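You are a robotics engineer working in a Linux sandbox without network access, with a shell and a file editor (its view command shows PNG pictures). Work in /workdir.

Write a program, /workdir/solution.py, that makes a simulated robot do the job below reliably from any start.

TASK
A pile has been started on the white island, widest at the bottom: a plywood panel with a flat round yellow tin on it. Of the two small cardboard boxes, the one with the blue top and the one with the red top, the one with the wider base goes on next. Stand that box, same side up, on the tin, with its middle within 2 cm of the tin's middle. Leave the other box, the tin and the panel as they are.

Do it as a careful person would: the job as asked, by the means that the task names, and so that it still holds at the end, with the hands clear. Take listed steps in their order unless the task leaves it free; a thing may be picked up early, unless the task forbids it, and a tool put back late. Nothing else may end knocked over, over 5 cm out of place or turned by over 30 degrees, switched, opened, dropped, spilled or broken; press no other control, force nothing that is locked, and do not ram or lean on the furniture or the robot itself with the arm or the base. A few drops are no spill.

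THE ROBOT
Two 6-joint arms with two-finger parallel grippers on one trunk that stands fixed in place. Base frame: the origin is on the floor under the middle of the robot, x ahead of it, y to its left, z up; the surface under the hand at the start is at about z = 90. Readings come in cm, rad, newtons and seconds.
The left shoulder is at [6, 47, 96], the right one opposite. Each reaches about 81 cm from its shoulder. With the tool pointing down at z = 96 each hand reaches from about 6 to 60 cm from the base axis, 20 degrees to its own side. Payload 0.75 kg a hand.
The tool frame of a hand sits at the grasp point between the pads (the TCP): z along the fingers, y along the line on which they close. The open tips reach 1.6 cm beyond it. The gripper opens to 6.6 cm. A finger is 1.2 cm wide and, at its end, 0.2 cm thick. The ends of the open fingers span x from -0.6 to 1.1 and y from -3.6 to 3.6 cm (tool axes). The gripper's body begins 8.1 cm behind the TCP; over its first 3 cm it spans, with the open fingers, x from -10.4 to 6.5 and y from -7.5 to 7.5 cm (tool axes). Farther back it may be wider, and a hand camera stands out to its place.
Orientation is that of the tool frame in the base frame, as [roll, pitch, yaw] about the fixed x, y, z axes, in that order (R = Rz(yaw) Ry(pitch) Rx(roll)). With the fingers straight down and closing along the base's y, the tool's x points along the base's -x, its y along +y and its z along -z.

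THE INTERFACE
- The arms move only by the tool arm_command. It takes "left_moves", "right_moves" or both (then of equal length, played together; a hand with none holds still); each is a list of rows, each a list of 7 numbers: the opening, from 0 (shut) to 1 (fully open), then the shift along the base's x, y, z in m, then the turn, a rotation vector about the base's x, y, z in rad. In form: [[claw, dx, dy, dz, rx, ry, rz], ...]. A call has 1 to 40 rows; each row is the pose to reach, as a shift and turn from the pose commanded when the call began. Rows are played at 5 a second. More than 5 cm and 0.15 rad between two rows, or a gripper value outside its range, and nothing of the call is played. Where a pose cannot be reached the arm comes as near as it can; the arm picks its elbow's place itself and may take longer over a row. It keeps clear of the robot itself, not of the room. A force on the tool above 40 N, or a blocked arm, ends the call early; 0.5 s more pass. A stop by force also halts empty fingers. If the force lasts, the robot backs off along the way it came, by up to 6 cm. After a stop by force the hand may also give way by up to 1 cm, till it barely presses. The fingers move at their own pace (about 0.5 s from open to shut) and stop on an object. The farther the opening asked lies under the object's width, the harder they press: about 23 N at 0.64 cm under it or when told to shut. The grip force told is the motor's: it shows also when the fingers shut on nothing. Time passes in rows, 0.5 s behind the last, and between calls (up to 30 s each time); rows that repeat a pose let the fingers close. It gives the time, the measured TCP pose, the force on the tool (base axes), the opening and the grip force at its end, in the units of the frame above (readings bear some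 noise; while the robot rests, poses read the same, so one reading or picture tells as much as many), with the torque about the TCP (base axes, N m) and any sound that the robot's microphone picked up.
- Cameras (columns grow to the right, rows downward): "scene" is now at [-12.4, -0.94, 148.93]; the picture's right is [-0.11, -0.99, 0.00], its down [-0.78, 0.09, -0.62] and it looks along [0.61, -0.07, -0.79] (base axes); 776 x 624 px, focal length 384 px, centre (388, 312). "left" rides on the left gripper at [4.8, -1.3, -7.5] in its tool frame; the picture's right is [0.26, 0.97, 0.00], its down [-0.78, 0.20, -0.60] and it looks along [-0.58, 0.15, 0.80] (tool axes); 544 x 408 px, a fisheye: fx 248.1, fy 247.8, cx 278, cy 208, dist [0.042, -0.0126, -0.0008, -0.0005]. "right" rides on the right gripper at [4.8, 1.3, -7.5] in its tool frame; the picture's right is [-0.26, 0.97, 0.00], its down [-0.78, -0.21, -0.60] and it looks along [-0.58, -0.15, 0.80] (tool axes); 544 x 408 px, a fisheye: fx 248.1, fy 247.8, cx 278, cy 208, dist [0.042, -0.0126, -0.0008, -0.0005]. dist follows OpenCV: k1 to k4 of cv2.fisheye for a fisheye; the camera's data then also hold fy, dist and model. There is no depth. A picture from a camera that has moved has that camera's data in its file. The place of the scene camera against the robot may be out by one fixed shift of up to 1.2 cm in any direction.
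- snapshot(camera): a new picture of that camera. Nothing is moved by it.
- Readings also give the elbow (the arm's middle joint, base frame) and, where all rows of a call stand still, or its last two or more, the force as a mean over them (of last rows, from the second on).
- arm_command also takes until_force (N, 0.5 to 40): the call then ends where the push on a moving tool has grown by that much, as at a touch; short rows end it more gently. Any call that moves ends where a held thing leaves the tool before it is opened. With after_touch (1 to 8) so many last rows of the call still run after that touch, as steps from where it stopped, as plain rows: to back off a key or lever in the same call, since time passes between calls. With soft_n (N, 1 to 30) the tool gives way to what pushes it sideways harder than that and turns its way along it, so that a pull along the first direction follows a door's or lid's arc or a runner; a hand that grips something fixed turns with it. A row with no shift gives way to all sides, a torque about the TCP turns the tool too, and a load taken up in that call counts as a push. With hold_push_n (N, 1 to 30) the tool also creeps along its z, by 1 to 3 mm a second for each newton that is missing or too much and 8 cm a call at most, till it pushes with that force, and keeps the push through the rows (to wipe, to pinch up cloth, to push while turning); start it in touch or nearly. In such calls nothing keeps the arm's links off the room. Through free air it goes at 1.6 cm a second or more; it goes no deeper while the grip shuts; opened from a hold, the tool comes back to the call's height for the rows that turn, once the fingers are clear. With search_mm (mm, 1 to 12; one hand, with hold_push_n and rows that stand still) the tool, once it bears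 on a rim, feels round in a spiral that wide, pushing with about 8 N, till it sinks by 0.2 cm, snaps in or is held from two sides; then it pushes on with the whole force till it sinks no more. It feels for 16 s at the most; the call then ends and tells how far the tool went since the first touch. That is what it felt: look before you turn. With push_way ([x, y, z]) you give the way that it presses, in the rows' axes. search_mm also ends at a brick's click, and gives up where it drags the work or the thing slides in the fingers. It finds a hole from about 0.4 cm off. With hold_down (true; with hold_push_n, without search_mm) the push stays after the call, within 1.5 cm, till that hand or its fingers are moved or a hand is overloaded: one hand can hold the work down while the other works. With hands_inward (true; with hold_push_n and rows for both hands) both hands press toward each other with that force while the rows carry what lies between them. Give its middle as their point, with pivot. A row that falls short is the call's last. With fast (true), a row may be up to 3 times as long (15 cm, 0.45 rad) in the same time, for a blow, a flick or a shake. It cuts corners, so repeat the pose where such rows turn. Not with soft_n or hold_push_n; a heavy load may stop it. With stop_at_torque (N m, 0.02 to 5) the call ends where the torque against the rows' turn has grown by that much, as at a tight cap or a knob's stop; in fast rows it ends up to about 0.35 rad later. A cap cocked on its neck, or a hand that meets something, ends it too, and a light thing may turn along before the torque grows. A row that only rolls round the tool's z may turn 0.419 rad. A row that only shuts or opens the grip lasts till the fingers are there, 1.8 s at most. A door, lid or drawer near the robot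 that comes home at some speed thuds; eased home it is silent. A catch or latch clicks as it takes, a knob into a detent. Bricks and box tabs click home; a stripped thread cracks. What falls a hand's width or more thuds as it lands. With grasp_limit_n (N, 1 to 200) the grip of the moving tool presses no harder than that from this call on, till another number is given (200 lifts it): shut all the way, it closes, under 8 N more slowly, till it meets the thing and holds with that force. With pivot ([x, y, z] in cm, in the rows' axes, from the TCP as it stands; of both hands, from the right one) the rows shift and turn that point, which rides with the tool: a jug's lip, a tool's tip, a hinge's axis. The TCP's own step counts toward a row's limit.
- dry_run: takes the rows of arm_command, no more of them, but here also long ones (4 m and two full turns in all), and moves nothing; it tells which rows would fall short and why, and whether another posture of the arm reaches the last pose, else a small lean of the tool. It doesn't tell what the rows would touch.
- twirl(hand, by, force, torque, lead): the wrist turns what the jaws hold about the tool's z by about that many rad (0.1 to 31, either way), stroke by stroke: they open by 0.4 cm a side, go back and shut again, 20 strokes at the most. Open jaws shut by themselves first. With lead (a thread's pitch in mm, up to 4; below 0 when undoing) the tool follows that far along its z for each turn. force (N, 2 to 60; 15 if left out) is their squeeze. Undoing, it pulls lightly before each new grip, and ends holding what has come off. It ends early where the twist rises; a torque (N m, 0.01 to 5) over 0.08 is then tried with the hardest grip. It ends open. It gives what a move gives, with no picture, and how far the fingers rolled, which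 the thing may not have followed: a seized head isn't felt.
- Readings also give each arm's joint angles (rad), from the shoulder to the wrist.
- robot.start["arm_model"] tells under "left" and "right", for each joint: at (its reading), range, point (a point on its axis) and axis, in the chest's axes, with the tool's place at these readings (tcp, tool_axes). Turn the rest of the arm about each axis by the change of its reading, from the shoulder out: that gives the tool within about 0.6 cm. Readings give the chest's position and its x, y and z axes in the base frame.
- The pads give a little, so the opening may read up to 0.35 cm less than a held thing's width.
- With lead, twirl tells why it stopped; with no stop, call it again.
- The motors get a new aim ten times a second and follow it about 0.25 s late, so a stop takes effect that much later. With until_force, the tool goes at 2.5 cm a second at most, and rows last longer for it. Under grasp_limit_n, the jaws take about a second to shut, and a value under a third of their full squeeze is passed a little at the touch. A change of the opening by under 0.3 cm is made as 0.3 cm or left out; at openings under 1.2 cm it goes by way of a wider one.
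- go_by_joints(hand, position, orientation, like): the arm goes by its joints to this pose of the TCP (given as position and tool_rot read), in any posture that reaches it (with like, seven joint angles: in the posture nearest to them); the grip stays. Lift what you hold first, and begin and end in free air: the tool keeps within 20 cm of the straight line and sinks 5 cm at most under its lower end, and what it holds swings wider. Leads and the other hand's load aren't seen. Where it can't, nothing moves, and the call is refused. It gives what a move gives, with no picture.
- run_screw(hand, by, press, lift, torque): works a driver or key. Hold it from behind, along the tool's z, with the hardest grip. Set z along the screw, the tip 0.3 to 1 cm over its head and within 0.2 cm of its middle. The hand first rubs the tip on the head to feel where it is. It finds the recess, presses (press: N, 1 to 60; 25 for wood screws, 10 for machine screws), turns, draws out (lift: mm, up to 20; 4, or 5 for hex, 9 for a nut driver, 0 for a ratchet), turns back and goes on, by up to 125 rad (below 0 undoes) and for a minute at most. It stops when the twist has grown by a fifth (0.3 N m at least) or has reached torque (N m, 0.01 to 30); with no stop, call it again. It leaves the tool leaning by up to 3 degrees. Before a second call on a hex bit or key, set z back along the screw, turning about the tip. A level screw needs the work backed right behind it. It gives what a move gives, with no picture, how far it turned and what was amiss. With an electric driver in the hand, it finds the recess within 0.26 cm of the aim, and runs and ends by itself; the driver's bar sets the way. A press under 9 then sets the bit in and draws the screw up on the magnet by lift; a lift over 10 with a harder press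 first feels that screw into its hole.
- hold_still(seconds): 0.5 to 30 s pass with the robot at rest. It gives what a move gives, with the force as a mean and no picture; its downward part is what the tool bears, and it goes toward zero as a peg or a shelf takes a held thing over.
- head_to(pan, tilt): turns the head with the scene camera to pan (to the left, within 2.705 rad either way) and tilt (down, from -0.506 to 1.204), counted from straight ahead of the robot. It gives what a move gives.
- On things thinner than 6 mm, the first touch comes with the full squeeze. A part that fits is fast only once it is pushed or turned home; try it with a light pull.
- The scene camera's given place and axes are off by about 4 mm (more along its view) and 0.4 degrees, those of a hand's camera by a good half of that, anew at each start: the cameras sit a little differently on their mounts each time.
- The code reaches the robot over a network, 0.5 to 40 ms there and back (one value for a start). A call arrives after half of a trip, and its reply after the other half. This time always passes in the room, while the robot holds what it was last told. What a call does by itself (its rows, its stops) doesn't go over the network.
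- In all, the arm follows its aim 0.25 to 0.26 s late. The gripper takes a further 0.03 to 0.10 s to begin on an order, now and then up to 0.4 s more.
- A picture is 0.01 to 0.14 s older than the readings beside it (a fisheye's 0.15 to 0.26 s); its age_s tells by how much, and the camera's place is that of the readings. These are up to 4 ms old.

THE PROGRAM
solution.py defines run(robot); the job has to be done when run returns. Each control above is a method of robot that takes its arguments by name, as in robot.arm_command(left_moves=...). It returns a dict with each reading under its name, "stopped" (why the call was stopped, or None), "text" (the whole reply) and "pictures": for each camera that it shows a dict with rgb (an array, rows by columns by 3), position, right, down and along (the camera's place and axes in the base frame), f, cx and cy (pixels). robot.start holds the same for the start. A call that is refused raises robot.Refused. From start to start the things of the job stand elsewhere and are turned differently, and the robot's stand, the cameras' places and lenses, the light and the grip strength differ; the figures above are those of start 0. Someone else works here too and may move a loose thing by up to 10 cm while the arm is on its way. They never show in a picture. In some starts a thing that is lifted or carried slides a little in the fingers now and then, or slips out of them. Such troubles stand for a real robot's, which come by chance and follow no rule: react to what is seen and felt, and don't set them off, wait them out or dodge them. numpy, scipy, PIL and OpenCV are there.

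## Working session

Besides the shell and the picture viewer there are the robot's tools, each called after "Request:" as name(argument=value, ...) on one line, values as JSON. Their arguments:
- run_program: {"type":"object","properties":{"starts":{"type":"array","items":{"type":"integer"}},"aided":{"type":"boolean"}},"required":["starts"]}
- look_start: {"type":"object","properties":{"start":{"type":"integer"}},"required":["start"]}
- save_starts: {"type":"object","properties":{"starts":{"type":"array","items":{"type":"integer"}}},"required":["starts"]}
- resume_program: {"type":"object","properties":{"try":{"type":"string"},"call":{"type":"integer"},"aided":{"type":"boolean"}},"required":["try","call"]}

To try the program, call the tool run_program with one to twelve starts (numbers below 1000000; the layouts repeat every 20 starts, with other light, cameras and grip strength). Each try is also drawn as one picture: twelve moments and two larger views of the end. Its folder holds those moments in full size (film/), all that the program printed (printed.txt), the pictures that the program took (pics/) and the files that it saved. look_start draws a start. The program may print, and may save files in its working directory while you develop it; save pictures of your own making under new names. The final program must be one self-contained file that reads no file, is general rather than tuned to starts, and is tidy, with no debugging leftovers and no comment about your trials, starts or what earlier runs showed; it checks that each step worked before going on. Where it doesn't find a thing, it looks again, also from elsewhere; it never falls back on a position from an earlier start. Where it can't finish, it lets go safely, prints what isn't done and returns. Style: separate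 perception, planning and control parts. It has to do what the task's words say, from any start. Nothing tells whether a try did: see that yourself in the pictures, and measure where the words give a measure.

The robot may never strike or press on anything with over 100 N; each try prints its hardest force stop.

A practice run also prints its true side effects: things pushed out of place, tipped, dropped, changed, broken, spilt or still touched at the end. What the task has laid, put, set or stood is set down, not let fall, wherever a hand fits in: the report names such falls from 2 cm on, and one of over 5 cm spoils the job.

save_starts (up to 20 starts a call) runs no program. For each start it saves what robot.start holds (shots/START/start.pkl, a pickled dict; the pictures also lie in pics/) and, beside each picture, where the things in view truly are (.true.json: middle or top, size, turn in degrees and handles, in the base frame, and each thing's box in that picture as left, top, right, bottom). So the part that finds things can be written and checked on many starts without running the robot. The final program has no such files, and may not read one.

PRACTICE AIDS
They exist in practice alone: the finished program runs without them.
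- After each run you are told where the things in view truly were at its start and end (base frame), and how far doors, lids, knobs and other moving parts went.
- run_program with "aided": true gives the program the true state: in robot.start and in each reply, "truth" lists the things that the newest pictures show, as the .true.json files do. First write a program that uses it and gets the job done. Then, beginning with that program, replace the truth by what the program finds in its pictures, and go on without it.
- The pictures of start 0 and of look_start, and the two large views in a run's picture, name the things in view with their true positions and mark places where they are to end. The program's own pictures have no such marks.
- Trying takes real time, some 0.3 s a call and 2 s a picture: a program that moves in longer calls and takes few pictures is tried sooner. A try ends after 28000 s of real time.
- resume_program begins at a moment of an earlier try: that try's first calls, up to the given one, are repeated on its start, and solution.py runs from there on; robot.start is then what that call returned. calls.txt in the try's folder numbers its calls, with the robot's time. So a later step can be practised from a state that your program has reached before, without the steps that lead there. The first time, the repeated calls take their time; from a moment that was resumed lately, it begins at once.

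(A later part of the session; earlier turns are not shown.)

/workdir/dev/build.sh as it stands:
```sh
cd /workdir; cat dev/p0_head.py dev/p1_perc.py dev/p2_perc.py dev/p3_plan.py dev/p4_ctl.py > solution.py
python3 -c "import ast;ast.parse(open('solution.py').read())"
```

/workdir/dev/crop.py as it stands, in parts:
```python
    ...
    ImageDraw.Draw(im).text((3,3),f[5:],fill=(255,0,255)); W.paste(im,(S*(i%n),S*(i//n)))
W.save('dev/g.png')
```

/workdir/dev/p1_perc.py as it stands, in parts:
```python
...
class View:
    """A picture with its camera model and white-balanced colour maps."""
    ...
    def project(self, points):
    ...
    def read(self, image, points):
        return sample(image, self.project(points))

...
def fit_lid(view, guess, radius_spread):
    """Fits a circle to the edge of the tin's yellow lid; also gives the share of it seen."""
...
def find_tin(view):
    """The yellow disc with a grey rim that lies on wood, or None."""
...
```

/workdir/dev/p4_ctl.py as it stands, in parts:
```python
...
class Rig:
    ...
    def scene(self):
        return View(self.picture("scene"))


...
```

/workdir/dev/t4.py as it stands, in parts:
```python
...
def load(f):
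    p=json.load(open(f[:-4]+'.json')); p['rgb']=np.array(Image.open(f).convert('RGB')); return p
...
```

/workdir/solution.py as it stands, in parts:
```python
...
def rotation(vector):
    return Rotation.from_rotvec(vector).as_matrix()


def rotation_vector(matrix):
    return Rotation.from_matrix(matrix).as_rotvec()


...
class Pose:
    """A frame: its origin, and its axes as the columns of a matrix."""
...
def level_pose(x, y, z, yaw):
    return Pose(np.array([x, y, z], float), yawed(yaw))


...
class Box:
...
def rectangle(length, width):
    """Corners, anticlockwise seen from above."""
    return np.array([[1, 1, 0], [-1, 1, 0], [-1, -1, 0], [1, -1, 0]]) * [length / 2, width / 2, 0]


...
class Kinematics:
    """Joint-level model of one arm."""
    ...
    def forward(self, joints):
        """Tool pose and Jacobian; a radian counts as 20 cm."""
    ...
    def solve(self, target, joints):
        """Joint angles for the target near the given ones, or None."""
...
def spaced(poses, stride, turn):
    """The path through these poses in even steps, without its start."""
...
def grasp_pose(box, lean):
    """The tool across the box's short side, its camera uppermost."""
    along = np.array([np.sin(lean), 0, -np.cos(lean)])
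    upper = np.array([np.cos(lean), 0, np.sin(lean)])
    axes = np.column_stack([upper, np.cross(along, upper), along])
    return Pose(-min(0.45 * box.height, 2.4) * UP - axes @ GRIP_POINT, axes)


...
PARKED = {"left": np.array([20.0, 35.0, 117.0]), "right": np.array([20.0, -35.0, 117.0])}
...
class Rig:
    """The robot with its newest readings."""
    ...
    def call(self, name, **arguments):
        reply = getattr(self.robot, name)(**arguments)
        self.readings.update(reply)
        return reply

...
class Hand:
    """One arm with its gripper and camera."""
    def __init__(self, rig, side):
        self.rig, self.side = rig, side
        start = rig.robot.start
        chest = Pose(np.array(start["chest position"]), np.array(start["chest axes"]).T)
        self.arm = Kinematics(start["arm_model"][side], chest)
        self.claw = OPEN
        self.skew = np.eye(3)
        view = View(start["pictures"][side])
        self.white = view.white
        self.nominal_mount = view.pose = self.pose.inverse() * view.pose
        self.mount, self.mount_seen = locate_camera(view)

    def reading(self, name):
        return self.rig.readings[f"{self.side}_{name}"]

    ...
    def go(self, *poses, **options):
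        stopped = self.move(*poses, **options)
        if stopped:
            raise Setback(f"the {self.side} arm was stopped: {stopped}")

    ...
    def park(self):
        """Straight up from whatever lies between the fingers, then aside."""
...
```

```bash
cd /workdir && cat runs/004_start8/printed.txt | cut -c1-200 | head -62; cat runs/004_start8/calls.txt | head -5; ls runs/004_start8
```

```text
   # move left 8 to [ 20.  35. 117.] err [ 0.53 -0.07  0.35] F [5.1, -7.0, 8.1] w 6.6 0.2 t 2.4 
   # move right 10 to [ 20. -35. 117.] err [0.25 0.11 0.73] F [6.3, 7.6, 8.8] w 6.6 0.0 t 5.0 
   #    truth [24.7, -6.8, 92.5] -45.0 0 [90.0, 95.0]
The blue box has the wider base: 8.6 x 6.1 cm against 7.1 x 4.5 cm.
   # survey [25.46 -7.54 95.  ] yaw 135 [8.57 6.13 5.  ] other [ 6.1  6.6 98.2] tin [25.45 15.1  93.2 ] True
   # plan right [134.93  32.    89.93] cost 15.4 z 98.8
   # move right 13 to [ 26.08  -8.15 106.62] err [-0.06 -0.23  0.45] F [2.6, 2.2, 6.1] w 6.6 0.1 t 10.8 
   #    truth [24.7, -6.8, 92.5] -45.0 0 [90.0, 95.0]
   # unmoved [0. 0. 0.]
   #    truth [24.7, -6.8, 92.5] -45.0 0 [90.0, 95.0]
   # sight -1.41 0.04 13.02 [ 1.34  4.   -0.37] box by arm [24.47 -6.79 95.37] skew [-3.11 -0.95  0.  ]
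   # move right 6 to [ 25.09  -7.41 100.83] err [-0.18 -0.14 -0.17] F [3.1, 1.3, 6.3] w 6.6 0.0 t 13.1 
   #    truth [24.7, -6.8, 92.5] -45.0 0 [90.0, 95.0]
   # sight 0.11 0.45 6.66 [0.12 0.98 0.7 ] box by arm [24.7  -6.71 95.37] skew [-3.96 -1.61  0.  ]
   # move right 3 to [25.31 -7.33 97.96] err [-0.17  0.07  0.09] F [0.8, 2.5, 6.9] w 6.6 0.1 t 14.3 
   #    truth [24.7, -6.8, 92.5] -45.0 0 [90.0, 95.0]
   # sight 0.21 0.20 4.09 [0.   0.17 0.53] box by arm [24.82 -6.65 95.34] skew [-4.18 -1.85  0.  ]
   # move right 3 to [25.43 -7.28 97.55] err [-0.01  0.   -0.08] F [0.7, -0.1, 5.3] w 6.6 0.1 t 15.5 
   #    truth [24.7, -6.8, 92.5] -45.0 0 [90.0, 95.0]
   # sight -0.03 0.03 3.54 [0.11 0.45 0.17] box by arm [24.82 -6.62 95.31] skew [-4.43 -1.98  0.  ]
   # move right 5 to [25.43 -7.25 95.96] err [-0.02 -0.    0.05] F [1.9, 2.2, 5.6] w 6.6 0.1 t 17.1 
   #    truth [24.7, -6.8, 92.5] -45.0 0 [90.0, 95.0]
   # sight -0.08 0.03 2.00 [-0.53 -1.27  0.08] box by arm [24.76 -6.52 95.41] skew [-3.24 -1.32  0.  ]
   # move right 4 to [25.37 -7.15 94.53] err [ 0.24 -0.02  0.04] F [3.4, 1.3, 5.5] w 6.6 0.1 t 18.6 
   #    truth [24.7, -6.8, 92.5] -45.0 0 [90.0, 95.0]
   # sight -0.19 -0.14 0.53 [ 0.1  -1.57 -0.21] box by arm [24.76 -6.48 95.44] skew [-2.5  -0.46  0.  ]
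   # move right 3 to [25.36 -7.11 94.06] err [ 0.01 -0.03 -0.04] F [2.7, 0.9, 5.0] w 6.6 0.1 t 19.8 
   #    truth [24.7, -6.8, 92.5] -45.0 0 [90.0, 95.0]
   # sight -0.02 0.01 -0.03 [-0.22 -0.45 -0.16] box by arm [24.76 -6.48 95.43] skew [-2.08 -0.21  0.  ]
   # move right 5 to [25.37 -7.14 94.02] err [-0.04 -0.01 -0.05] F [3.7, 2.6, 6.0] w 5.93 11.3 t 21.8 
   #    truth [24.7, -6.8, 92.5] -45.0 0 [90.0, 95.0]
   # move right 4 to [25.32 -7.15 97.77] err [-0.11 -0.33 -2.2 ] F [0.4, -0.2, -11.5] w 5.93 11.1 t 23.2 
   #    truth [24.6, -7.2, 94.1] -44.0 3 [91.4, 96.8]
   # hold [-0.01 -0.    0.01] [-0.06 -0.1  -0.  ]
   # move right 4 to [25.33 -7.16 97.78] err [ 0.13  0.07 -0.11] F [2.4, 2.1, -9.1] w 5.93 11.2 t 24.7 
   #    truth [24.9, -6.8, 96.2] -44.0 0 [93.6, 98.7]
   # move right 8 to [23.83  3.77 99.18] err [-0.28  0.1   1.84] F [2.4, 4.8, 2.3] w 3.18 0.0 t 27.9 stopped in row 8 (right hand): the held thing left the tool; the commanded pose is now the measured
   # move right 5 to [ 23.55   3.87 101.02] err [-0.09 -0.01 -0.01] F [-1.5, 0.3, 0.8] w 0.0 0.1 t 29.4 
Setback: the right arm was stopped: stopped in row 8 (right hand): the held thing left the tool; the commanded pose is now the measured one.
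   # move right 5 to [ 23.46   3.86 106.01] err [ 0.31  0.1  -0.86] F [-3.4, -6.0, -8.0] w 0.0 0.0 t 31.0 
   # move right 14 to [ 20. -35. 117.] err [0.47 0.27 1.87] F [6.3, 5.8, 8.3] w 6.6 0.1 t 34.3 
   #    truth [23.0, 1.5, 93.3] -59.0 11 [90.0, 96.5]
   # again [8.2  6.49 6.6 ] True True True
   # survey [23.87  0.53 95.  ] yaw 118 [8.57 6.13 5.  ] other [ 6.11  6.6  98.2 ] tin [25.45 15.09 93.2 ] True
   # plan right [118.19  42.    88.19] cost 3.6 z 99.4
   # move right 15 to [ 24.35  -0.36 106.45] err [-0.54 -0.15  0.07] F [3.0, 1.4, 6.7] w 6.6 0.1 t 40.3 
   #    truth [23.0, 1.5, 93.3] -59.0 11 [90.0, 96.5]
   # unmoved [0.   0.02 0.01]
   #    truth [23.0, 1.5, 93.3] -59.0 11 [90.0, 96.5]
   # sight -0.79 -1.74 11.60 [ 9.35  6.94 -1.8 ] box by arm [22.39  1.36 96.32] skew [-2.08 -0.21  0.  ]
   # move right 5 to [ 22.43  -0.11 100.86] err [ 0.22 -0.14 -1.71] F [11.3, 13.6, 0.0] w 6.6 0.0 t 42.5 
   #    truth [23.0, 1.5, 93.3] -59.0 11 [90.0, 96.5]
   # sight -0.11 0.52 4.58 [2.91 1.08 0.94] box by arm [22.86  1.36 96.3 ] skew [-2.08 -0.21  0.  ]
   # move right 4 to [23.12  0.19 98.26] err [-0.3   0.05  0.31] F [9.2, 11.1, 0.7] w 6.6 0.1 t 43.9 
   # move right 2 to [23.12  0.19 98.26] err [-0.21  0.04  0.22] F [6.6, 9.4, 0.9] w 6.6 0.1 t 44.8 
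   # move right 2 to [23.12  0.19 98.26] err [-0.1  -0.04  0.2 ] F [-1.2, 0.2, -1.7] w 6.6 0.1 t 45.8 
   # move right 2 to [23.12  0.19 98.26] err [ 0.01 -0.23  0.13] F [-8.0, -9.2, -3.5] w 6.6 0.0 t 46.7 
   # move right 2 to [23.12  0.19 98.26] err [ 0.01 -0.11  0.26] F [-7.7, -11.3, 0.0] w 6.6 0.1 t 47.6 
   #    truth [23.0, 1.5, 93.3] -59.0 11 [90.0, 96.5]
   # sight -0.03 0.05 3.91 [-0.37  0.17  0.22] box by arm [22.93  1.34 96.27] skew [-2.08 -0.21  0.  ]
   # move right 5 to [23.33  0.34 97.05] err [-0.01  0.23  0.43] F [-1.7, -1.5, 3.7] w 6.6 0.1 t 49.2 
   #    truth [23.0, 1.5, 93.3] -59.0 11 [90.0, 96.5]
1 2.4 s arm_command
2 5.0 s arm_command
3 6.1 s head_to
4 6.1 s snapshot
5 10.8 s arm_command
calls.txt
film
film.png
pics
printed.txt
solution.py
```

View /workdir/runs/004_start8/film.png

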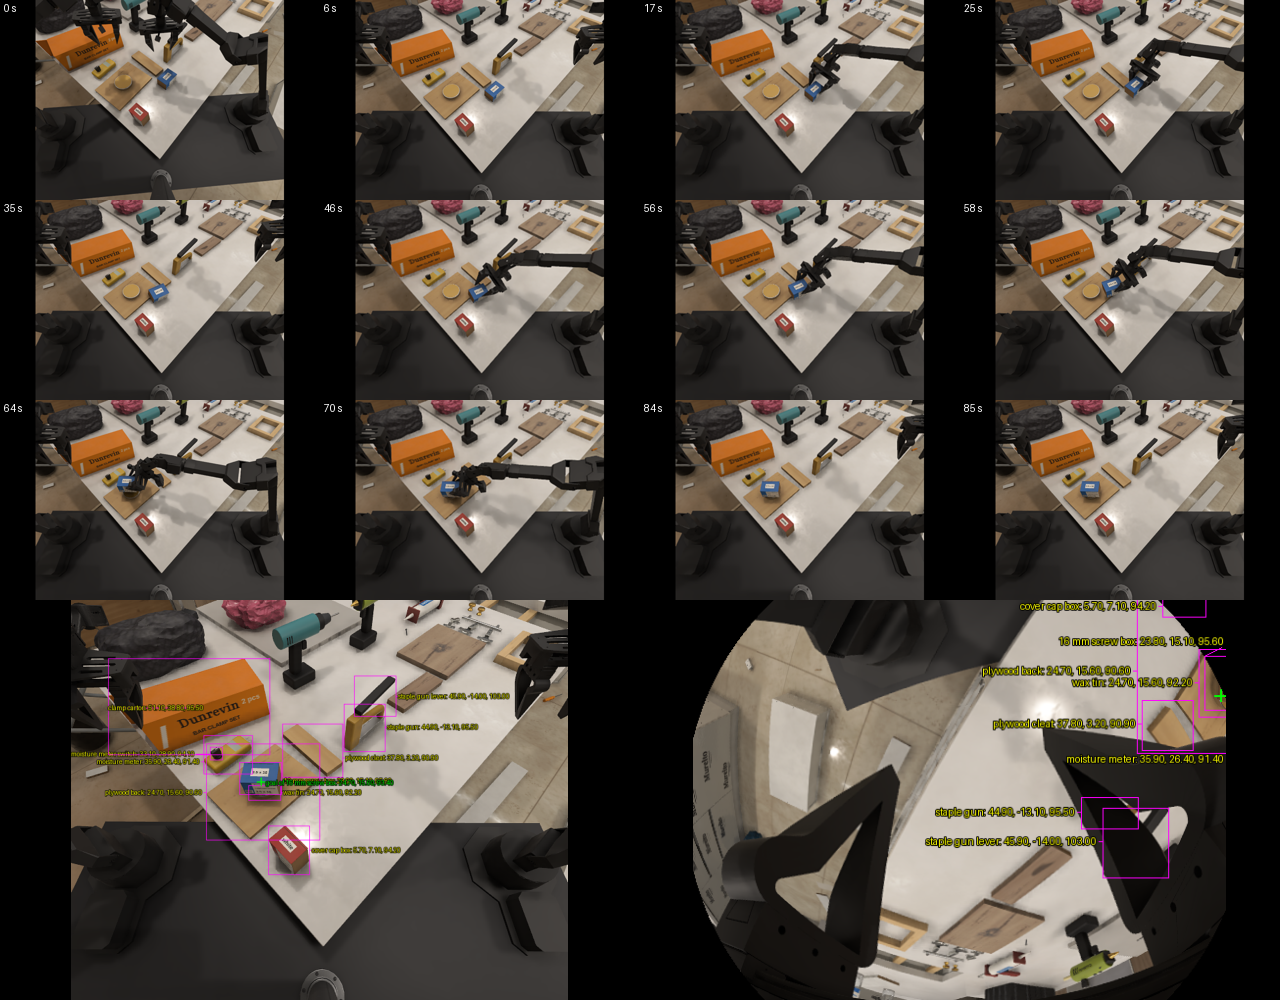

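```bash
cd /workdir && cp solution.py dev/solution_run004.py && cat > dev/exp_fric.py <<'EOF'

def run(robot):
    import pickle
    rig = Rig(robot)
    hands = {s: Hand(rig, s) for s in PARKED}
    for h in hands.values():
        h.park()
    rng = np.random.default_rng(1)
    logs = []
    hand = hands["right"]
    box = Box("blue", level_pose(22, -12, 109, np.radians(135)), 8.5, 6, 5)
    for top in (level_pose(22, -14, 112, np.radians(135)), level_pose(28, 6, 112, np.radians(90))):
        hand.go(top * grasp_pose(box, np.radians(30)), stride=3.0, rest=2)
        cmd = hand.pose
        base = hand.pose
        log = [(cmd, hand.pose, hand.joints, hand.reading("wrist_force"), hand.reading("torque"), 0)]
        for k in range(50):
            s = rng.choice([0.3, 0.8, 2.0])
            new = Pose(cmd.at + 0.3 * (base.at - cmd.at) + s * rng.normal(size=3) * [1, 1, 0.8],
                       rotation(0.3 * rotation_vector(base.axes @ cmd.axes.T) + 0.02 * s * rng.normal(size=3)) @ cmd.axes)
            stride = rng.choice([0.4, 1.0, 2.0])
            steps = spaced([cmd, new], stride, 0.04)
            steps += steps[-1:]
            rows = [[1.0, *((p.at - cmd.at) / 100).tolist(), *rotation_vector(p.axes @ cmd.axes.T).tolist()] for p in steps]
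            r = rig.call("arm_command", right_moves=rows)
            if r["stopped"]:
                print("stopped", r["stopped"])
            cmd = new
            log.append((cmd, hand.pose, hand.joints, hand.reading("wrist_force"), hand.reading("torque"), stride))
        logs.append([(c.at, c.axes, m.at, m.axes, j, f, t, s) for c, m, j, f, t, s in log])
    print(r["text"])
    pickle.dump((logs, {k: v for k, v in robot.start.items() if k != "pictures"}), open("fric.pkl", "wb"))
DEBUG = lambda *a: None
EOF
sh dev/build.sh && cat dev/exp_fric.py >> solution.py
```

```text
(no output)
```

Request:
run_program(starts=[0,1,2,3], aided=true)

```text
start 0: the program ran to its end; ended at 143 s after 104 calls; force stops 2, the hardest at 40 N; side effects: none; picture: runs/005_start0/film.png
truly, at the start (base frame, cm): 16 mm screw box middle [15.0, -11.7, 92.5], turned -45.0 degrees; wax tin middle [24.7, 8.5, 92.2], turned -135.0 degrees; staple gun lever middle [45.9, -21.0, 103.0], turned to -0.0 degrees (shut 0.0, open 22.0); staple gun middle [44.9, -20.1, 95.5], turned -132.0 degrees; plywood back middle [24.7, 8.5, 90.6], turned -43.0 degrees; plywood cleat middle [37.8, -3.9, 90.9], turned -138.0 degrees; moisture meter switch middle [33.1, 21.8, 94.1], turned to 0.0 degrees (shut 0.0, open 90.0); moisture meter middle [35.9, 19.3, 91.4], turned -132.0 degrees; cover cap box middle [5.7, 0.0, 94.2], turned -135.0 degrees; clamp carton middle [51.1, 31.8, 95.5], turned -60.0 degrees; cordless drill middle [72.1, 0.0, 99.6], turned 41.0 degrees; oak rail middle [64.0, -39.2, 90.9], turned -47.0 degrees
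truly, at the end (base frame, cm): 16 mm screw box middle [15.0, -11.7, 92.5], turned -45.0 degrees; wax tin middle [24.7, 8.5, 92.2], turned -135.0 degrees; plywood back middle [24.7, 8.5, 90.6], turned -43.0 degrees; plywood cleat middle [37.8, -3.9, 90.9], turned -138.0 degrees; moisture meter switch middle [33.1, 21.8, 94.1], turned to 0.0 degrees (shut 0.0, open 90.0); cover cap box middle [5.7, 0.0, 94.2], turned -135.0 degrees; moisture meter middle [35.9, 19.3, 91.4], turned -132.0 degrees; staple gun middle [44.9, -20.1, 95.5], turned -132.0 degrees; staple gun lever middle [45.9, -21.0, 103.0], turned to -0.0 degrees (shut 0.0, open 22.0); clamp carton middle [51.1, 31.8, 95.5], turned -60.0 degrees
truly, parts that move: staple gun lever turns from 0 (shut) to 22 (open) degrees: -0 at the start, -0 to -0 on the way, -0 at the end; moisture meter switch turns from 0 (shut) to 90 (open) degrees: 0 at the start, 0 to 0 on the way, 0 at the end
stopped stopped in row 4 (right hand): the force on the tool passed its limit at 40 N (the readings are from after the stop); the commanded pose is now the measured one
stopped stopped in row 4 (right hand): the force on the tool passed its limit at 40 N (the readings are from after the stop); the commanded pose is now the measured one
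clock: 142.6
left_position: [19.75, 35.19, 117.69]
left_tool_rot: [-3.131, 0.005, 3.141]
left_wrist_force: [0.1, 0.5, 1.3]
left_torque: [-0.03, 0.02, -0.03]
left_gripper_width: 6.59
left_grip_force: 0.1
left_joint angles: [0.703, -0.506, 0.0, 1.646, 0.005, 1.991, 0.705]
left_elbow: [-1.1, 53.0, 125.12]
right_position: [26.09, 4.0, 108.5]
right_tool_rot: [3.007, -0.355, 1.592]
right_wrist_force: [-9.8, -24.3, -11.8]
right_torque: [-0.31, 0.19, 0.03]
right_gripper_width: 6.59
right_grip_force: 0.1
right_joint angles: [1.192, 0.44, 0.0, 0.915, 0.01, 1.41, 2.766]
right_elbow: [12.69, -30.09, 120.6]
right joints allow a turn about the tool's z of: [0.175, -5.76]
chest position: [-0.0, 0.01, 95.99]
chest axes: [[1.0, 0.0, 0.0], [0.0, 1.0, 0.0], [0.0, 0.0, 1.0]]
head pan, tilt: [-0.113, 0.904]
stops so far: 2, the hardest at 40 N

start 1: the program ran to its end; ended at 145 s after 104 calls; force stops 0; side effects: none; picture: runs/005_start1/film.png
truly, at the start (base frame, cm): 16 mm screw box middle [17.9, -22.4, 92.5], turned -45.0 degrees; wax tin middle [28.3, 4.9, 92.2], turned -135.0 degrees; plywood back middle [28.3, 4.9, 90.6], turned -43.0 degrees; moisture meter switch middle [36.7, 18.3, 94.1], turned to 0.0 degrees (shut 0.0, open 90.0); moisture meter middle [39.4, 15.8, 91.4], turned -132.0 degrees; plywood cleat middle [41.4, -7.4, 90.9], turned -138.0 degrees; staple gun lever middle [49.4, -24.6, 103.0], turned to -0.0 degrees (shut 0.0, open 22.0); cover cap box middle [9.2, -3.5, 94.2], turned -135.0 degrees; staple gun middle [48.4, -23.7, 95.5], turned -132.0 degrees; clamp carton middle [54.6, 28.2, 95.5], turned -60.0 degrees
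truly, at the end (base frame, cm): 16 mm screw box middle [17.9, -22.4, 92.5], turned -45.0 degrees; wax tin middle [28.3, 4.9, 92.2], turned -135.0 degrees; plywood back middle [28.3, 4.9, 90.6], turned -43.0 degrees; cover cap box middle [9.2, -3.5, 94.2], turned -135.0 degrees; moisture meter switch middle [36.7, 18.3, 94.1], turned to 0.0 degrees (shut 0.0, open 90.0); moisture meter middle [39.4, 15.8, 91.4], turned -132.0 degrees; plywood cleat middle [41.4, -7.4, 90.9], turned -138.0 degrees; staple gun middle [48.4, -23.7, 95.5], turned -132.0 degrees; staple gun lever middle [49.4, -24.6, 103.0], turned to -0.0 degrees (shut 0.0, open 22.0); clamp carton middle [54.6, 28.2, 95.5], turned -60.0 degrees
truly, parts that move: moisture meter switch turns from 0 (shut) to 90 (open) degrees: 0 at the start, 0 to 0 on the way, 0 at the end; staple gun lever turns from 0 (shut) to 22 (open) degrees: -0 at the start, -0 to -0 on the way, -0 at the end
clock: 145.3
left_position: [19.99, 35.2, 117.74]
left_tool_rot: [-3.126, 0.009, 3.141]
left_wrist_force: [0.5, 0.1, -0.3]
left_torque: [-0.02, -0.03, 0.01]
left_gripper_width: 6.6
left_grip_force: 0.0
left_joint angles: [0.693, -0.503, 0.0, 1.642, 0.007, 1.988, 0.695]
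left_elbow: [-1.12, 52.9, 125.18]
right_position: [26.08, 3.07, 112.21]
right_tool_rot: [2.983, -0.41, 1.616]
right_wrist_force: [-8.9, -19.8, -13.5]
right_torque: [0.4, -0.1, -0.02]
right_gripper_width: 6.6
right_grip_force: 0.1
right_joint angles: [1.182, 0.384, 0.0, 0.892, 0.023, 1.428, 2.74]
right_elbow: [12.4, -31.52, 121.59]
right joints allow a turn about the tool's z of: [0.175, -5.76]
chest position: [0.01, -0.01, 96.01]
chest axes: [[1.0, 0.0, 0.0], [0.0, 1.0, 0.0], [0.0, 0.0, 1.0]]
head pan, tilt: [-0.372, 1.009]

start 2: the program ran to its end; ended at 144 s after 104 calls; force stops 0; side effects: none; picture: runs/005_start2/film.png
truly, at the start (base frame, cm): 16 mm screw box middle [18.8, -10.3, 92.5], turned -45.0 degrees; wax tin middle [24.7, 15.6, 92.2], turned -135.0 degrees; moisture meter switch middle [33.1, 28.9, 94.1], turned to 0.0 degrees (shut 0.0, open 90.0); plywood back middle [24.7, 15.6, 90.6], turned -43.0 degrees; staple gun lever middle [45.9, -13.9, 103.0], turned to -0.0 degrees (shut 0.0, open 22.0); moisture meter middle [35.9, 26.4, 91.4], turned -132.0 degrees; staple gun middle [44.9, -13.0, 95.5], turned -132.0 degrees; plywood cleat middle [37.8, 3.2, 90.9], turned -138.0 degrees; cover cap box middle [5.7, 7.1, 94.2], turned -135.0 degrees; clamp carton middle [51.1, 38.8, 95.5], turned -60.0 degrees; cordless drill middle [72.1, 7.0, 99.6], turned 41.0 degrees
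truly, at the end (base frame, cm): 16 mm screw box middle [18.8, -10.3, 92.5], turned -45.0 degrees; wax tin middle [24.7, 15.6, 92.2], turned -135.0 degrees; plywood cleat middle [37.8, 3.2, 90.9], turned -138.0 degrees; plywood back middle [24.7, 15.6, 90.6], turned -43.0 degrees; moisture meter switch middle [33.1, 28.9, 94.1], turned to 0.0 degrees (shut 0.0, open 90.0); cover cap box middle [5.7, 7.1, 94.2], turned -135.0 degrees; staple gun lever middle [45.9, -13.9, 103.0], turned to -0.0 degrees (shut 0.0, open 22.0); staple gun middle [44.9, -13.0, 95.5], turned -132.0 degrees; moisture meter middle [35.9, 26.4, 91.4], turned -132.0 degrees; clamp carton middle [51.1, 38.8, 95.5], turned -60.0 degrees
truly, parts that move: moisture meter switch turns from 0 (shut) to 90 (open) degrees: 0 at the start, 0 to 0 on the way, 0 at the end; staple gun lever turns from 0 (shut) to 22 (open) degrees: -0 at the start, -0 to -0 on the way, -0 at the end
clock: 144.2
left_position: [20.01, 34.95, 117.32]
left_tool_rot: [-3.135, 0.005, -3.141]
left_wrist_force: [1.2, -0.7, 0.6]
left_torque: [-0.02, -0.02, 0.01]
left_gripper_width: 6.6
left_grip_force: 0.0
left_joint angles: [0.709, -0.499, 0.0, 1.655, 0.002, 1.977, 0.709]
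left_elbow: [-0.91, 52.9, 125.21]
right_position: [26.1, 2.92, 112.16]
right_tool_rot: [2.988, -0.403, 1.611]
right_wrist_force: [-8.3, -17.6, -9.7]
right_torque: [-0.26, 0.15, 0.07]
right_gripper_width: 6.6
right_grip_force: 0.0
right_joint angles: [1.178, 0.386, 0.0, 0.89, 0.024, 1.435, 2.742]
right_elbow: [12.41, -31.49, 121.61]
right joints allow a turn about the tool's z of: [0.175, -5.76]
chest position: [-0.0, -0.0, 96.0]
chest axes: [[1.0, 0.0, 0.0], [0.0, 1.0, 0.0], [0.0, 0.0, 1.0]]
head pan, tilt: [0.182, 0.93]

start 3: the program ran to its end; ended at 142 s after 104 calls; force stops 0; side effects: none; picture: runs/005_start3/film.png
truly, at the start (base frame, cm): 16 mm screw box middle [6.9, -12.1, 92.5], turned -45.0 degrees; wax tin middle [28.3, 12.0, 92.2], turned -135.0 degrees; staple gun lever middle [49.4, -17.5, 103.0], turned to -0.0 degrees (shut 0.0, open 22.0); staple gun middle [48.4, -16.6, 95.5], turned -132.0 degrees; plywood back middle [28.3, 12.0, 90.6], turned -43.0 degrees; moisture meter switch middle [36.7, 25.3, 94.1], turned to 0.0 degrees (shut 0.0, open 90.0); plywood cleat middle [41.4, -0.4, 90.9], turned -138.0 degrees; cover cap box middle [9.2, 3.5, 94.2], turned -135.0 degrees; moisture meter middle [39.4, 22.8, 91.4], turned -132.0 degrees; clamp carton middle [54.6, 35.3, 95.5], turned -60.0 degrees
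truly, at the end (base frame, cm): 16 mm screw box middle [6.9, -12.1, 92.5], turned -45.0 degrees; wax tin middle [28.3, 12.0, 92.2], turned -135.0 degrees; plywood back middle [28.3, 12.0, 90.6], turned -43.0 degrees; cover cap box middle [9.2, 3.5, 94.2], turned -135.0 degrees; plywood cleat middle [41.4, -0.4, 90.9], turned -138.0 degrees; moisture meter switch middle [36.7, 25.3, 94.1], turned to 0.0 degrees (shut 0.0, open 90.0); staple gun lever middle [49.4, -17.5, 103.0], turned to -0.0 degrees (shut 0.0, open 22.0); staple gun middle [48.4, -16.6, 95.5], turned -132.0 degrees; moisture meter middle [39.4, 22.8, 91.4], turned -132.0 degrees; clamp carton middle [54.6, 35.3, 95.5], turned -60.0 degrees
truly, parts that move: staple gun lever turns from 0 (shut) to 22 (open) degrees: -0 at the start, -0 to -0 on the way, -0 at the end; moisture meter switch turns from 0 (shut) to 90 (open) degrees: 0 at the start, 0 to 0 on the way, 0 at the end
clock: 142.4
left_position: [19.98, 35.02, 117.57]
left_tool_rot: [-3.133, 0.002, -3.138]
left_wrist_force: [0.7, -0.4, 0.1]
left_torque: [-0.02, -0.01, 0.06]
left_gripper_width: 6.6
left_grip_force: 0.0
left_joint angles: [0.702, -0.499, 0.0, 1.646, 0.007, 1.988, 0.707]
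left_elbow: [-1.0, 52.88, 125.19]
right_position: [26.1, 2.92, 112.3]
right_tool_rot: [2.981, -0.407, 1.614]
right_wrist_force: [-5.6, -13.9, -7.2]
right_torque: [0.13, 0.04, 0.07]
right_gripper_width: 6.6
right_grip_force: 0.0
right_joint angles: [1.182, 0.382, 0.0, 0.89, 0.019, 1.433, 2.742]
right_elbow: [12.4, -31.5, 121.6]
right joints allow a turn about the tool's z of: [0.175, -5.76]
chest position: [0.0, 0.0, 96.0]
chest axes: [[1.0, 0.0, 0.0], [0.0, 1.0, 0.0], [0.0, 0.0, 1.0]]
head pan, tilt: [-0.087, 1.201]
```

```bash
cd /workdir && cat > dev/t5.py <<'EOF'
import sys,pickle,numpy as np
sys.path.insert(0,'.')
from solution import *
import matplotlib; matplotlib.use('Agg'); import matplotlib.pyplot as plt
np.set_printoptions(precision=3,suppress=True,linewidth=200)
fig,ax=plt.subplots(4,6,figsize=(20,12))
for r,s in enumerate(range(4)):
    logs,start=pickle.load(open(f'runs/005_start{s}/fric.pkl','rb'))
    chest=Pose(np.array(start['chest position']),np.array(start['chest axes']).T)
    arm=Kinematics(start['arm_model']['right'],chest)
    if s==0: print(arm.axes,arm.points,arm.limits, arm.rest)
    for li,log in enumerate(logs):
        L=[];D=[];T=[]
        for k,(ca,cx,ma,mx,j,f,t,st) in enumerate(log):
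            J=arm.forward(j)[1]
            e=np.concatenate([ca-ma,20*rotation_vector(cx@mx.T)])
            L.append(np.linalg.solve(J,e)); D.append(j-log[max(k-1,0)][4])
            T.append(J.T@np.concatenate([np.array(f)/100,np.array(t)/20]))
        L=np.array(L);D=np.array(D);T=np.array(T)
        print(s,li,'maxF',np.abs([l[5] for l in log]).max(0),'sv',np.linalg.svd(J,compute_uv=False), 'tau',np.abs(T).max(0))
        for i in range(6):
            ax[r,i].plot(D[1:,i],L[1:,i]-np.median(L[:,i]),'.'); ax[r,i].grid(True); ax[r,i].set_xlim(-.06,.06); ax[r,i].set_ylim(-.04,.04)
plt.tight_layout(); plt.savefig('dev/g.png',dpi=70)
EOF
python3 dev/t5.py
```

```text
Traceback (most recent call last):
  File "/workdir/dev/t5.py", line 4, in <module>
    import matplotlib; matplotlib.use('Agg'); import matplotlib.pyplot as plt
    ^^^^^^^^^^^^^^^^^
ModuleNotFoundError: No module named 'matplotlib'
```

```bash
cd /workdir && cat > dev/t5.py <<'EOF'
import sys,pickle,numpy as np,cv2
sys.path.insert(0,'.')
from solution import *
np.set_printoptions(precision=3,suppress=True,linewidth=200)
S=230
im=np.full((4*S,6*S,3),255,np.uint8)
for r,s in enumerate(range(4)):
    logs,start=pickle.load(open(f'runs/005_start{s}/fric.pkl','rb'))
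    chest=Pose(np.array(start['chest position']),np.array(start['chest axes']).T)
    arm=Kinematics(start['arm_model']['right'],chest)
    if s==0: print(arm.axes,arm.points,arm.limits, arm.rest,sep='\n')
    for li,log in enumerate(logs):
        L=[];D=[];T=[]
        for k,(ca,cx,ma,mx,j,f,t,st) in enumerate(log):
            J=arm.forward(j)[1]
            e=np.concatenate([ca-ma,20*rotation_vector(cx@mx.T)])
            L.append(np.linalg.solve(J,e)); D.append(j-log[max(k-1,0)][4])
            T.append(J.T@np.concatenate([np.array(f)/100,np.array(t)/20]))
        L=np.array(L);D=np.array(D);T=np.array(T)
        print(s,li,'maxF',np.abs([l[5] for l in log]).max(0),'sv',np.linalg.svd(J,compute_uv=False), 'tau',np.abs(T).max(0))
        for i in range(6):
            cv2.rectangle(im,(i*S,r*S),(i*S+S,r*S+S),(0,0,0),1)
            for g in np.arange(-.03,.031,.01): cv2.line(im,(i*S,int(r*S+S/2-g/.04*S/2)),(i*S+S,int(r*S+S/2-g/.04*S/2)),(220,220,220),1)
            cv2.line(im,(i*S+S//2,r*S),(i*S+S//2,r*S+S),(200,200,200),1)
            mid=(np.percentile(L[:,i],10)+np.percentile(L[:,i],90))/2
            for d,l in zip(D[1:,i],L[1:,i]-mid):
                cv2.circle(im,(int(i*S+S/2+np.clip(d/.06,-1,1)*S/2),int(r*S+S/2-np.clip(l/.04,-1,1)*S/2)),2,[(255,0,0),(0,0,255)][li],-1)
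cv2.imwrite('dev/g.png',im)
EOF
python3 dev/t5.py
```

```text
[[ 0.     0.     1.   ]
 [-0.769  0.639  0.   ]
 [-0.769  0.639  0.   ]
 [ 0.628  0.757  0.182]
 [-0.769  0.639  0.   ]
 [-0.008 -0.008 -1.   ]]
[[  6.   -46.99  91.19]
 [  6.   -46.99  95.99]
 [ 12.78 -38.83 124.67]
 [ 25.35 -23.7  128.3 ]
 [ 31.63 -16.13 130.12]
 [ 31.55 -16.22 119.65]]
[[-3.054  3.054]
 [-1.815  1.222]
 [ 0.035  3.107]
 [-3.054  3.054]
 [-1.833  2.199]
 [-3.054  3.054]]
[0.878 0.158 1.23  0.001 1.764 0.874]
0 0 maxF [14.1 15.1 11.8] sv [56.264 46.853 29.693 23.54  12.98  10.256] tau [2.192 2.994 5.754 1.124 3.846 0.084]
0 1 maxF [14.7 32.8 18.1] sv [73.09  62.27  29.552 23.427 12.847  5.595] tau [2.077 5.612 8.306 0.473 7.388 0.098]
1 0 maxF [13.1 14.  10.2] sv [56.239 46.821 29.727 23.518 12.967 10.259] tau [2.168 2.383 4.765 1.06  3.57  0.064]
1 1 maxF [15.8 31.8 16.4] sv [73.04  61.695 29.578 23.104 12.63   5.448] tau [1.857 4.162 7.265 0.523 6.857 0.061]
2 0 maxF [12.1 13.   9.2] sv [56.46  47.019 29.682 23.549 12.954 10.207] tau [1.957 2.27  4.63  1.091 3.268 0.084]
2 1 maxF [14.4 29.5 15.2] sv [72.891 61.634 29.616 23.056 12.697  5.438] tau [1.927 4.199 7.31  0.693 6.496 0.083]
3 0 maxF [12.6 13.5 10.3] sv [56.271 46.942 29.789 23.443 13.049 10.206] tau [1.927 2.749 4.74  1.126 3.331 0.073]
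3 1 maxF [15.1 30.5 16.7] sv [72.932 61.611 29.598 23.058 12.655  5.436] tau [1.568 4.598 7.314 0.576 6.712 0.077]
```

View /workdir/dev/g.png

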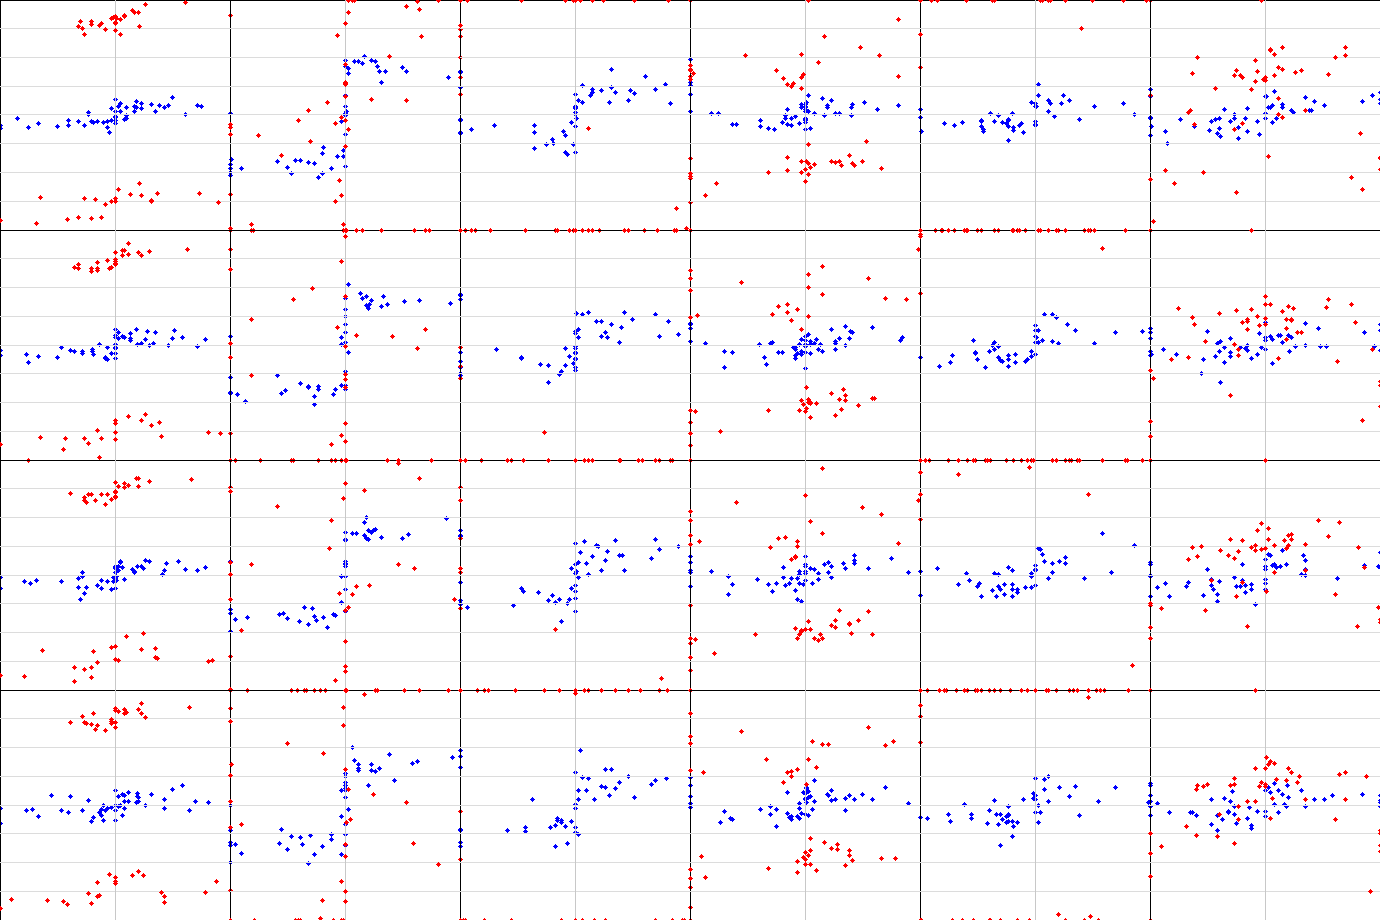

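```bash
cd /workdir && ls runs/004_start14/pics | tail -12; cat dev/t4.py dev/crop.py; f=$(ls runs/004_start14/pics/*scene.png | tail -4); python3 dev/crop.py 24.7 8.5 97 60 $f
```

```text
081_right.json
081_right.png
087_scene.json
087_scene.png
088_scene.json
088_scene.png
093_right.json
093_right.png
094_scene.json
094_scene.png
103_scene.json
103_scene.png
import sys,json
from PIL import Image
exec(open('solution.py').read())
np.set_printoptions(precision=2,suppress=True,linewidth=170)
def load(f):
    p=json.load(open(f[:-4]+'.json')); p['rgb']=np.array(Image.open(f).convert('RGB')); return p
if __name__=='__main__':
  for f in sys.argv[1:]:
    v=View(load(f)); b=find_box(v,'blue'); b=b and moved_along_sight(v,b,98.2); print(f,b and (b.top,round(b.length,2),round(b.width,2)),find_tin(v))
import sys,json,numpy as np
from PIL import Image,ImageDraw
# usage: crop.py x y z half files...
c=np.array(list(map(float,sys.argv[1:4]))); h=int(sys.argv[4]); fs=sys.argv[5:]; n=min(len(fs),4); S=380
W=Image.new('RGB',(S*n,S*((len(fs)+n-1)//n)))
for i,f in enumerate(fs):
    p=json.load(open(f[:-4]+'.json')); im=Image.open(f).convert('RGB')
    if 'scene' in f:
        q=(c-p['position'])@np.c_[p['right'],p['down'],p['along']]; u=q[:2]/q[2]*p['f']+[p['cx'],p['cy']]
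        im=im.crop((int(u[0])-h,int(u[1])-h,int(u[0])+h,int(u[1])+h)).resize((S,S),Image.BICUBIC)
    else: im=im.resize((S,S*3//4),Image.BICUBIC)
    ImageDraw.Draw(im).text((3,3),f[5:],fill=(255,0,255)); W.paste(im,(S*(i%n),S*(i//n)))
W.save('dev/g.png')
```

View /workdir/dev/g.png

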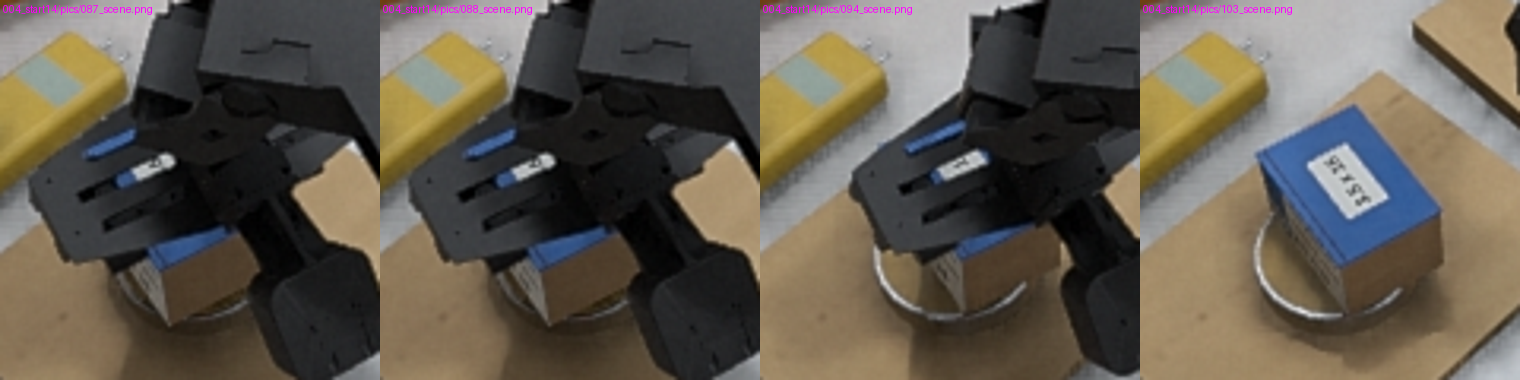

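```bash
cd /workdir && cat > dev/t6.py <<'EOF'
import sys,glob
sys.argv=sys.argv[:1]
exec(open('dev/t4.py').read().split("if __name__")[0])
tiles=[]
for d in ['003_start0','004_start1','004_start2','004_start3','004_start5','004_start8','004_start14']:
    fs=sorted(f for f in glob.glob(f'runs/{d}/pics/*scene.png'))
    first=[f for f in fs if not f.endswith('000_scene.png')][0]
    t=find_tin(View(load(first))); v=View(load(fs[-1]))
    a,sh=fit_lid(v,t,0.02); print(d,t.top,a.top,sh)
    u=v.project(t.top).astype(int); h=42
    im=load(fs[-1])['rgb'][u[1]-h:u[1]+h,u[0]-h:u[0]+h]
    y=np.clip(v.yellowness/0.9*255,0,255).astype(np.uint8)[u[1]-h:u[1]+h,u[0]-h:u[0]+h]
    y0=np.clip(View(load(first)).yellowness/0.9*255,0,255).astype(np.uint8)[u[1]-h:u[1]+h,u[0]-h:u[0]+h]
    tiles.append(np.vstack([cv2.resize(k,(220,220),interpolation=cv2.INTER_CUBIC) for k in (im,np.dstack([y]*3),np.dstack([y0]*3))]))
Image.fromarray(np.hstack(tiles)).save('dev/g.png')
EOF
sh dev/build.sh; python3 dev/t6.py
```

```text
003_start0 [25.2   8.32 93.2 ] [25.31  8.4  93.2 ] 0.5
004_start1 [28.81  5.09 93.2 ] [28.61  4.97 93.2 ] 0.13333333333333333
004_start2 [25.   15.33 93.2 ] [24.61 15.28 93.2 ] 0.11666666666666667
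004_start3 [28.16 11.55 93.2 ] [28.06 11.56 93.2 ] 0.23333333333333334
004_start5 [32.3   9.36 93.2 ] [32.12  9.35 93.2 ] 0.16666666666666666
004_start8 [25.45 15.1  93.2 ] [25.14 15.2  93.2 ] 0.08333333333333333
004_start14 [23.82  8.82 93.2 ] [23.9   8.71 93.2 ] 0.4666666666666667
```

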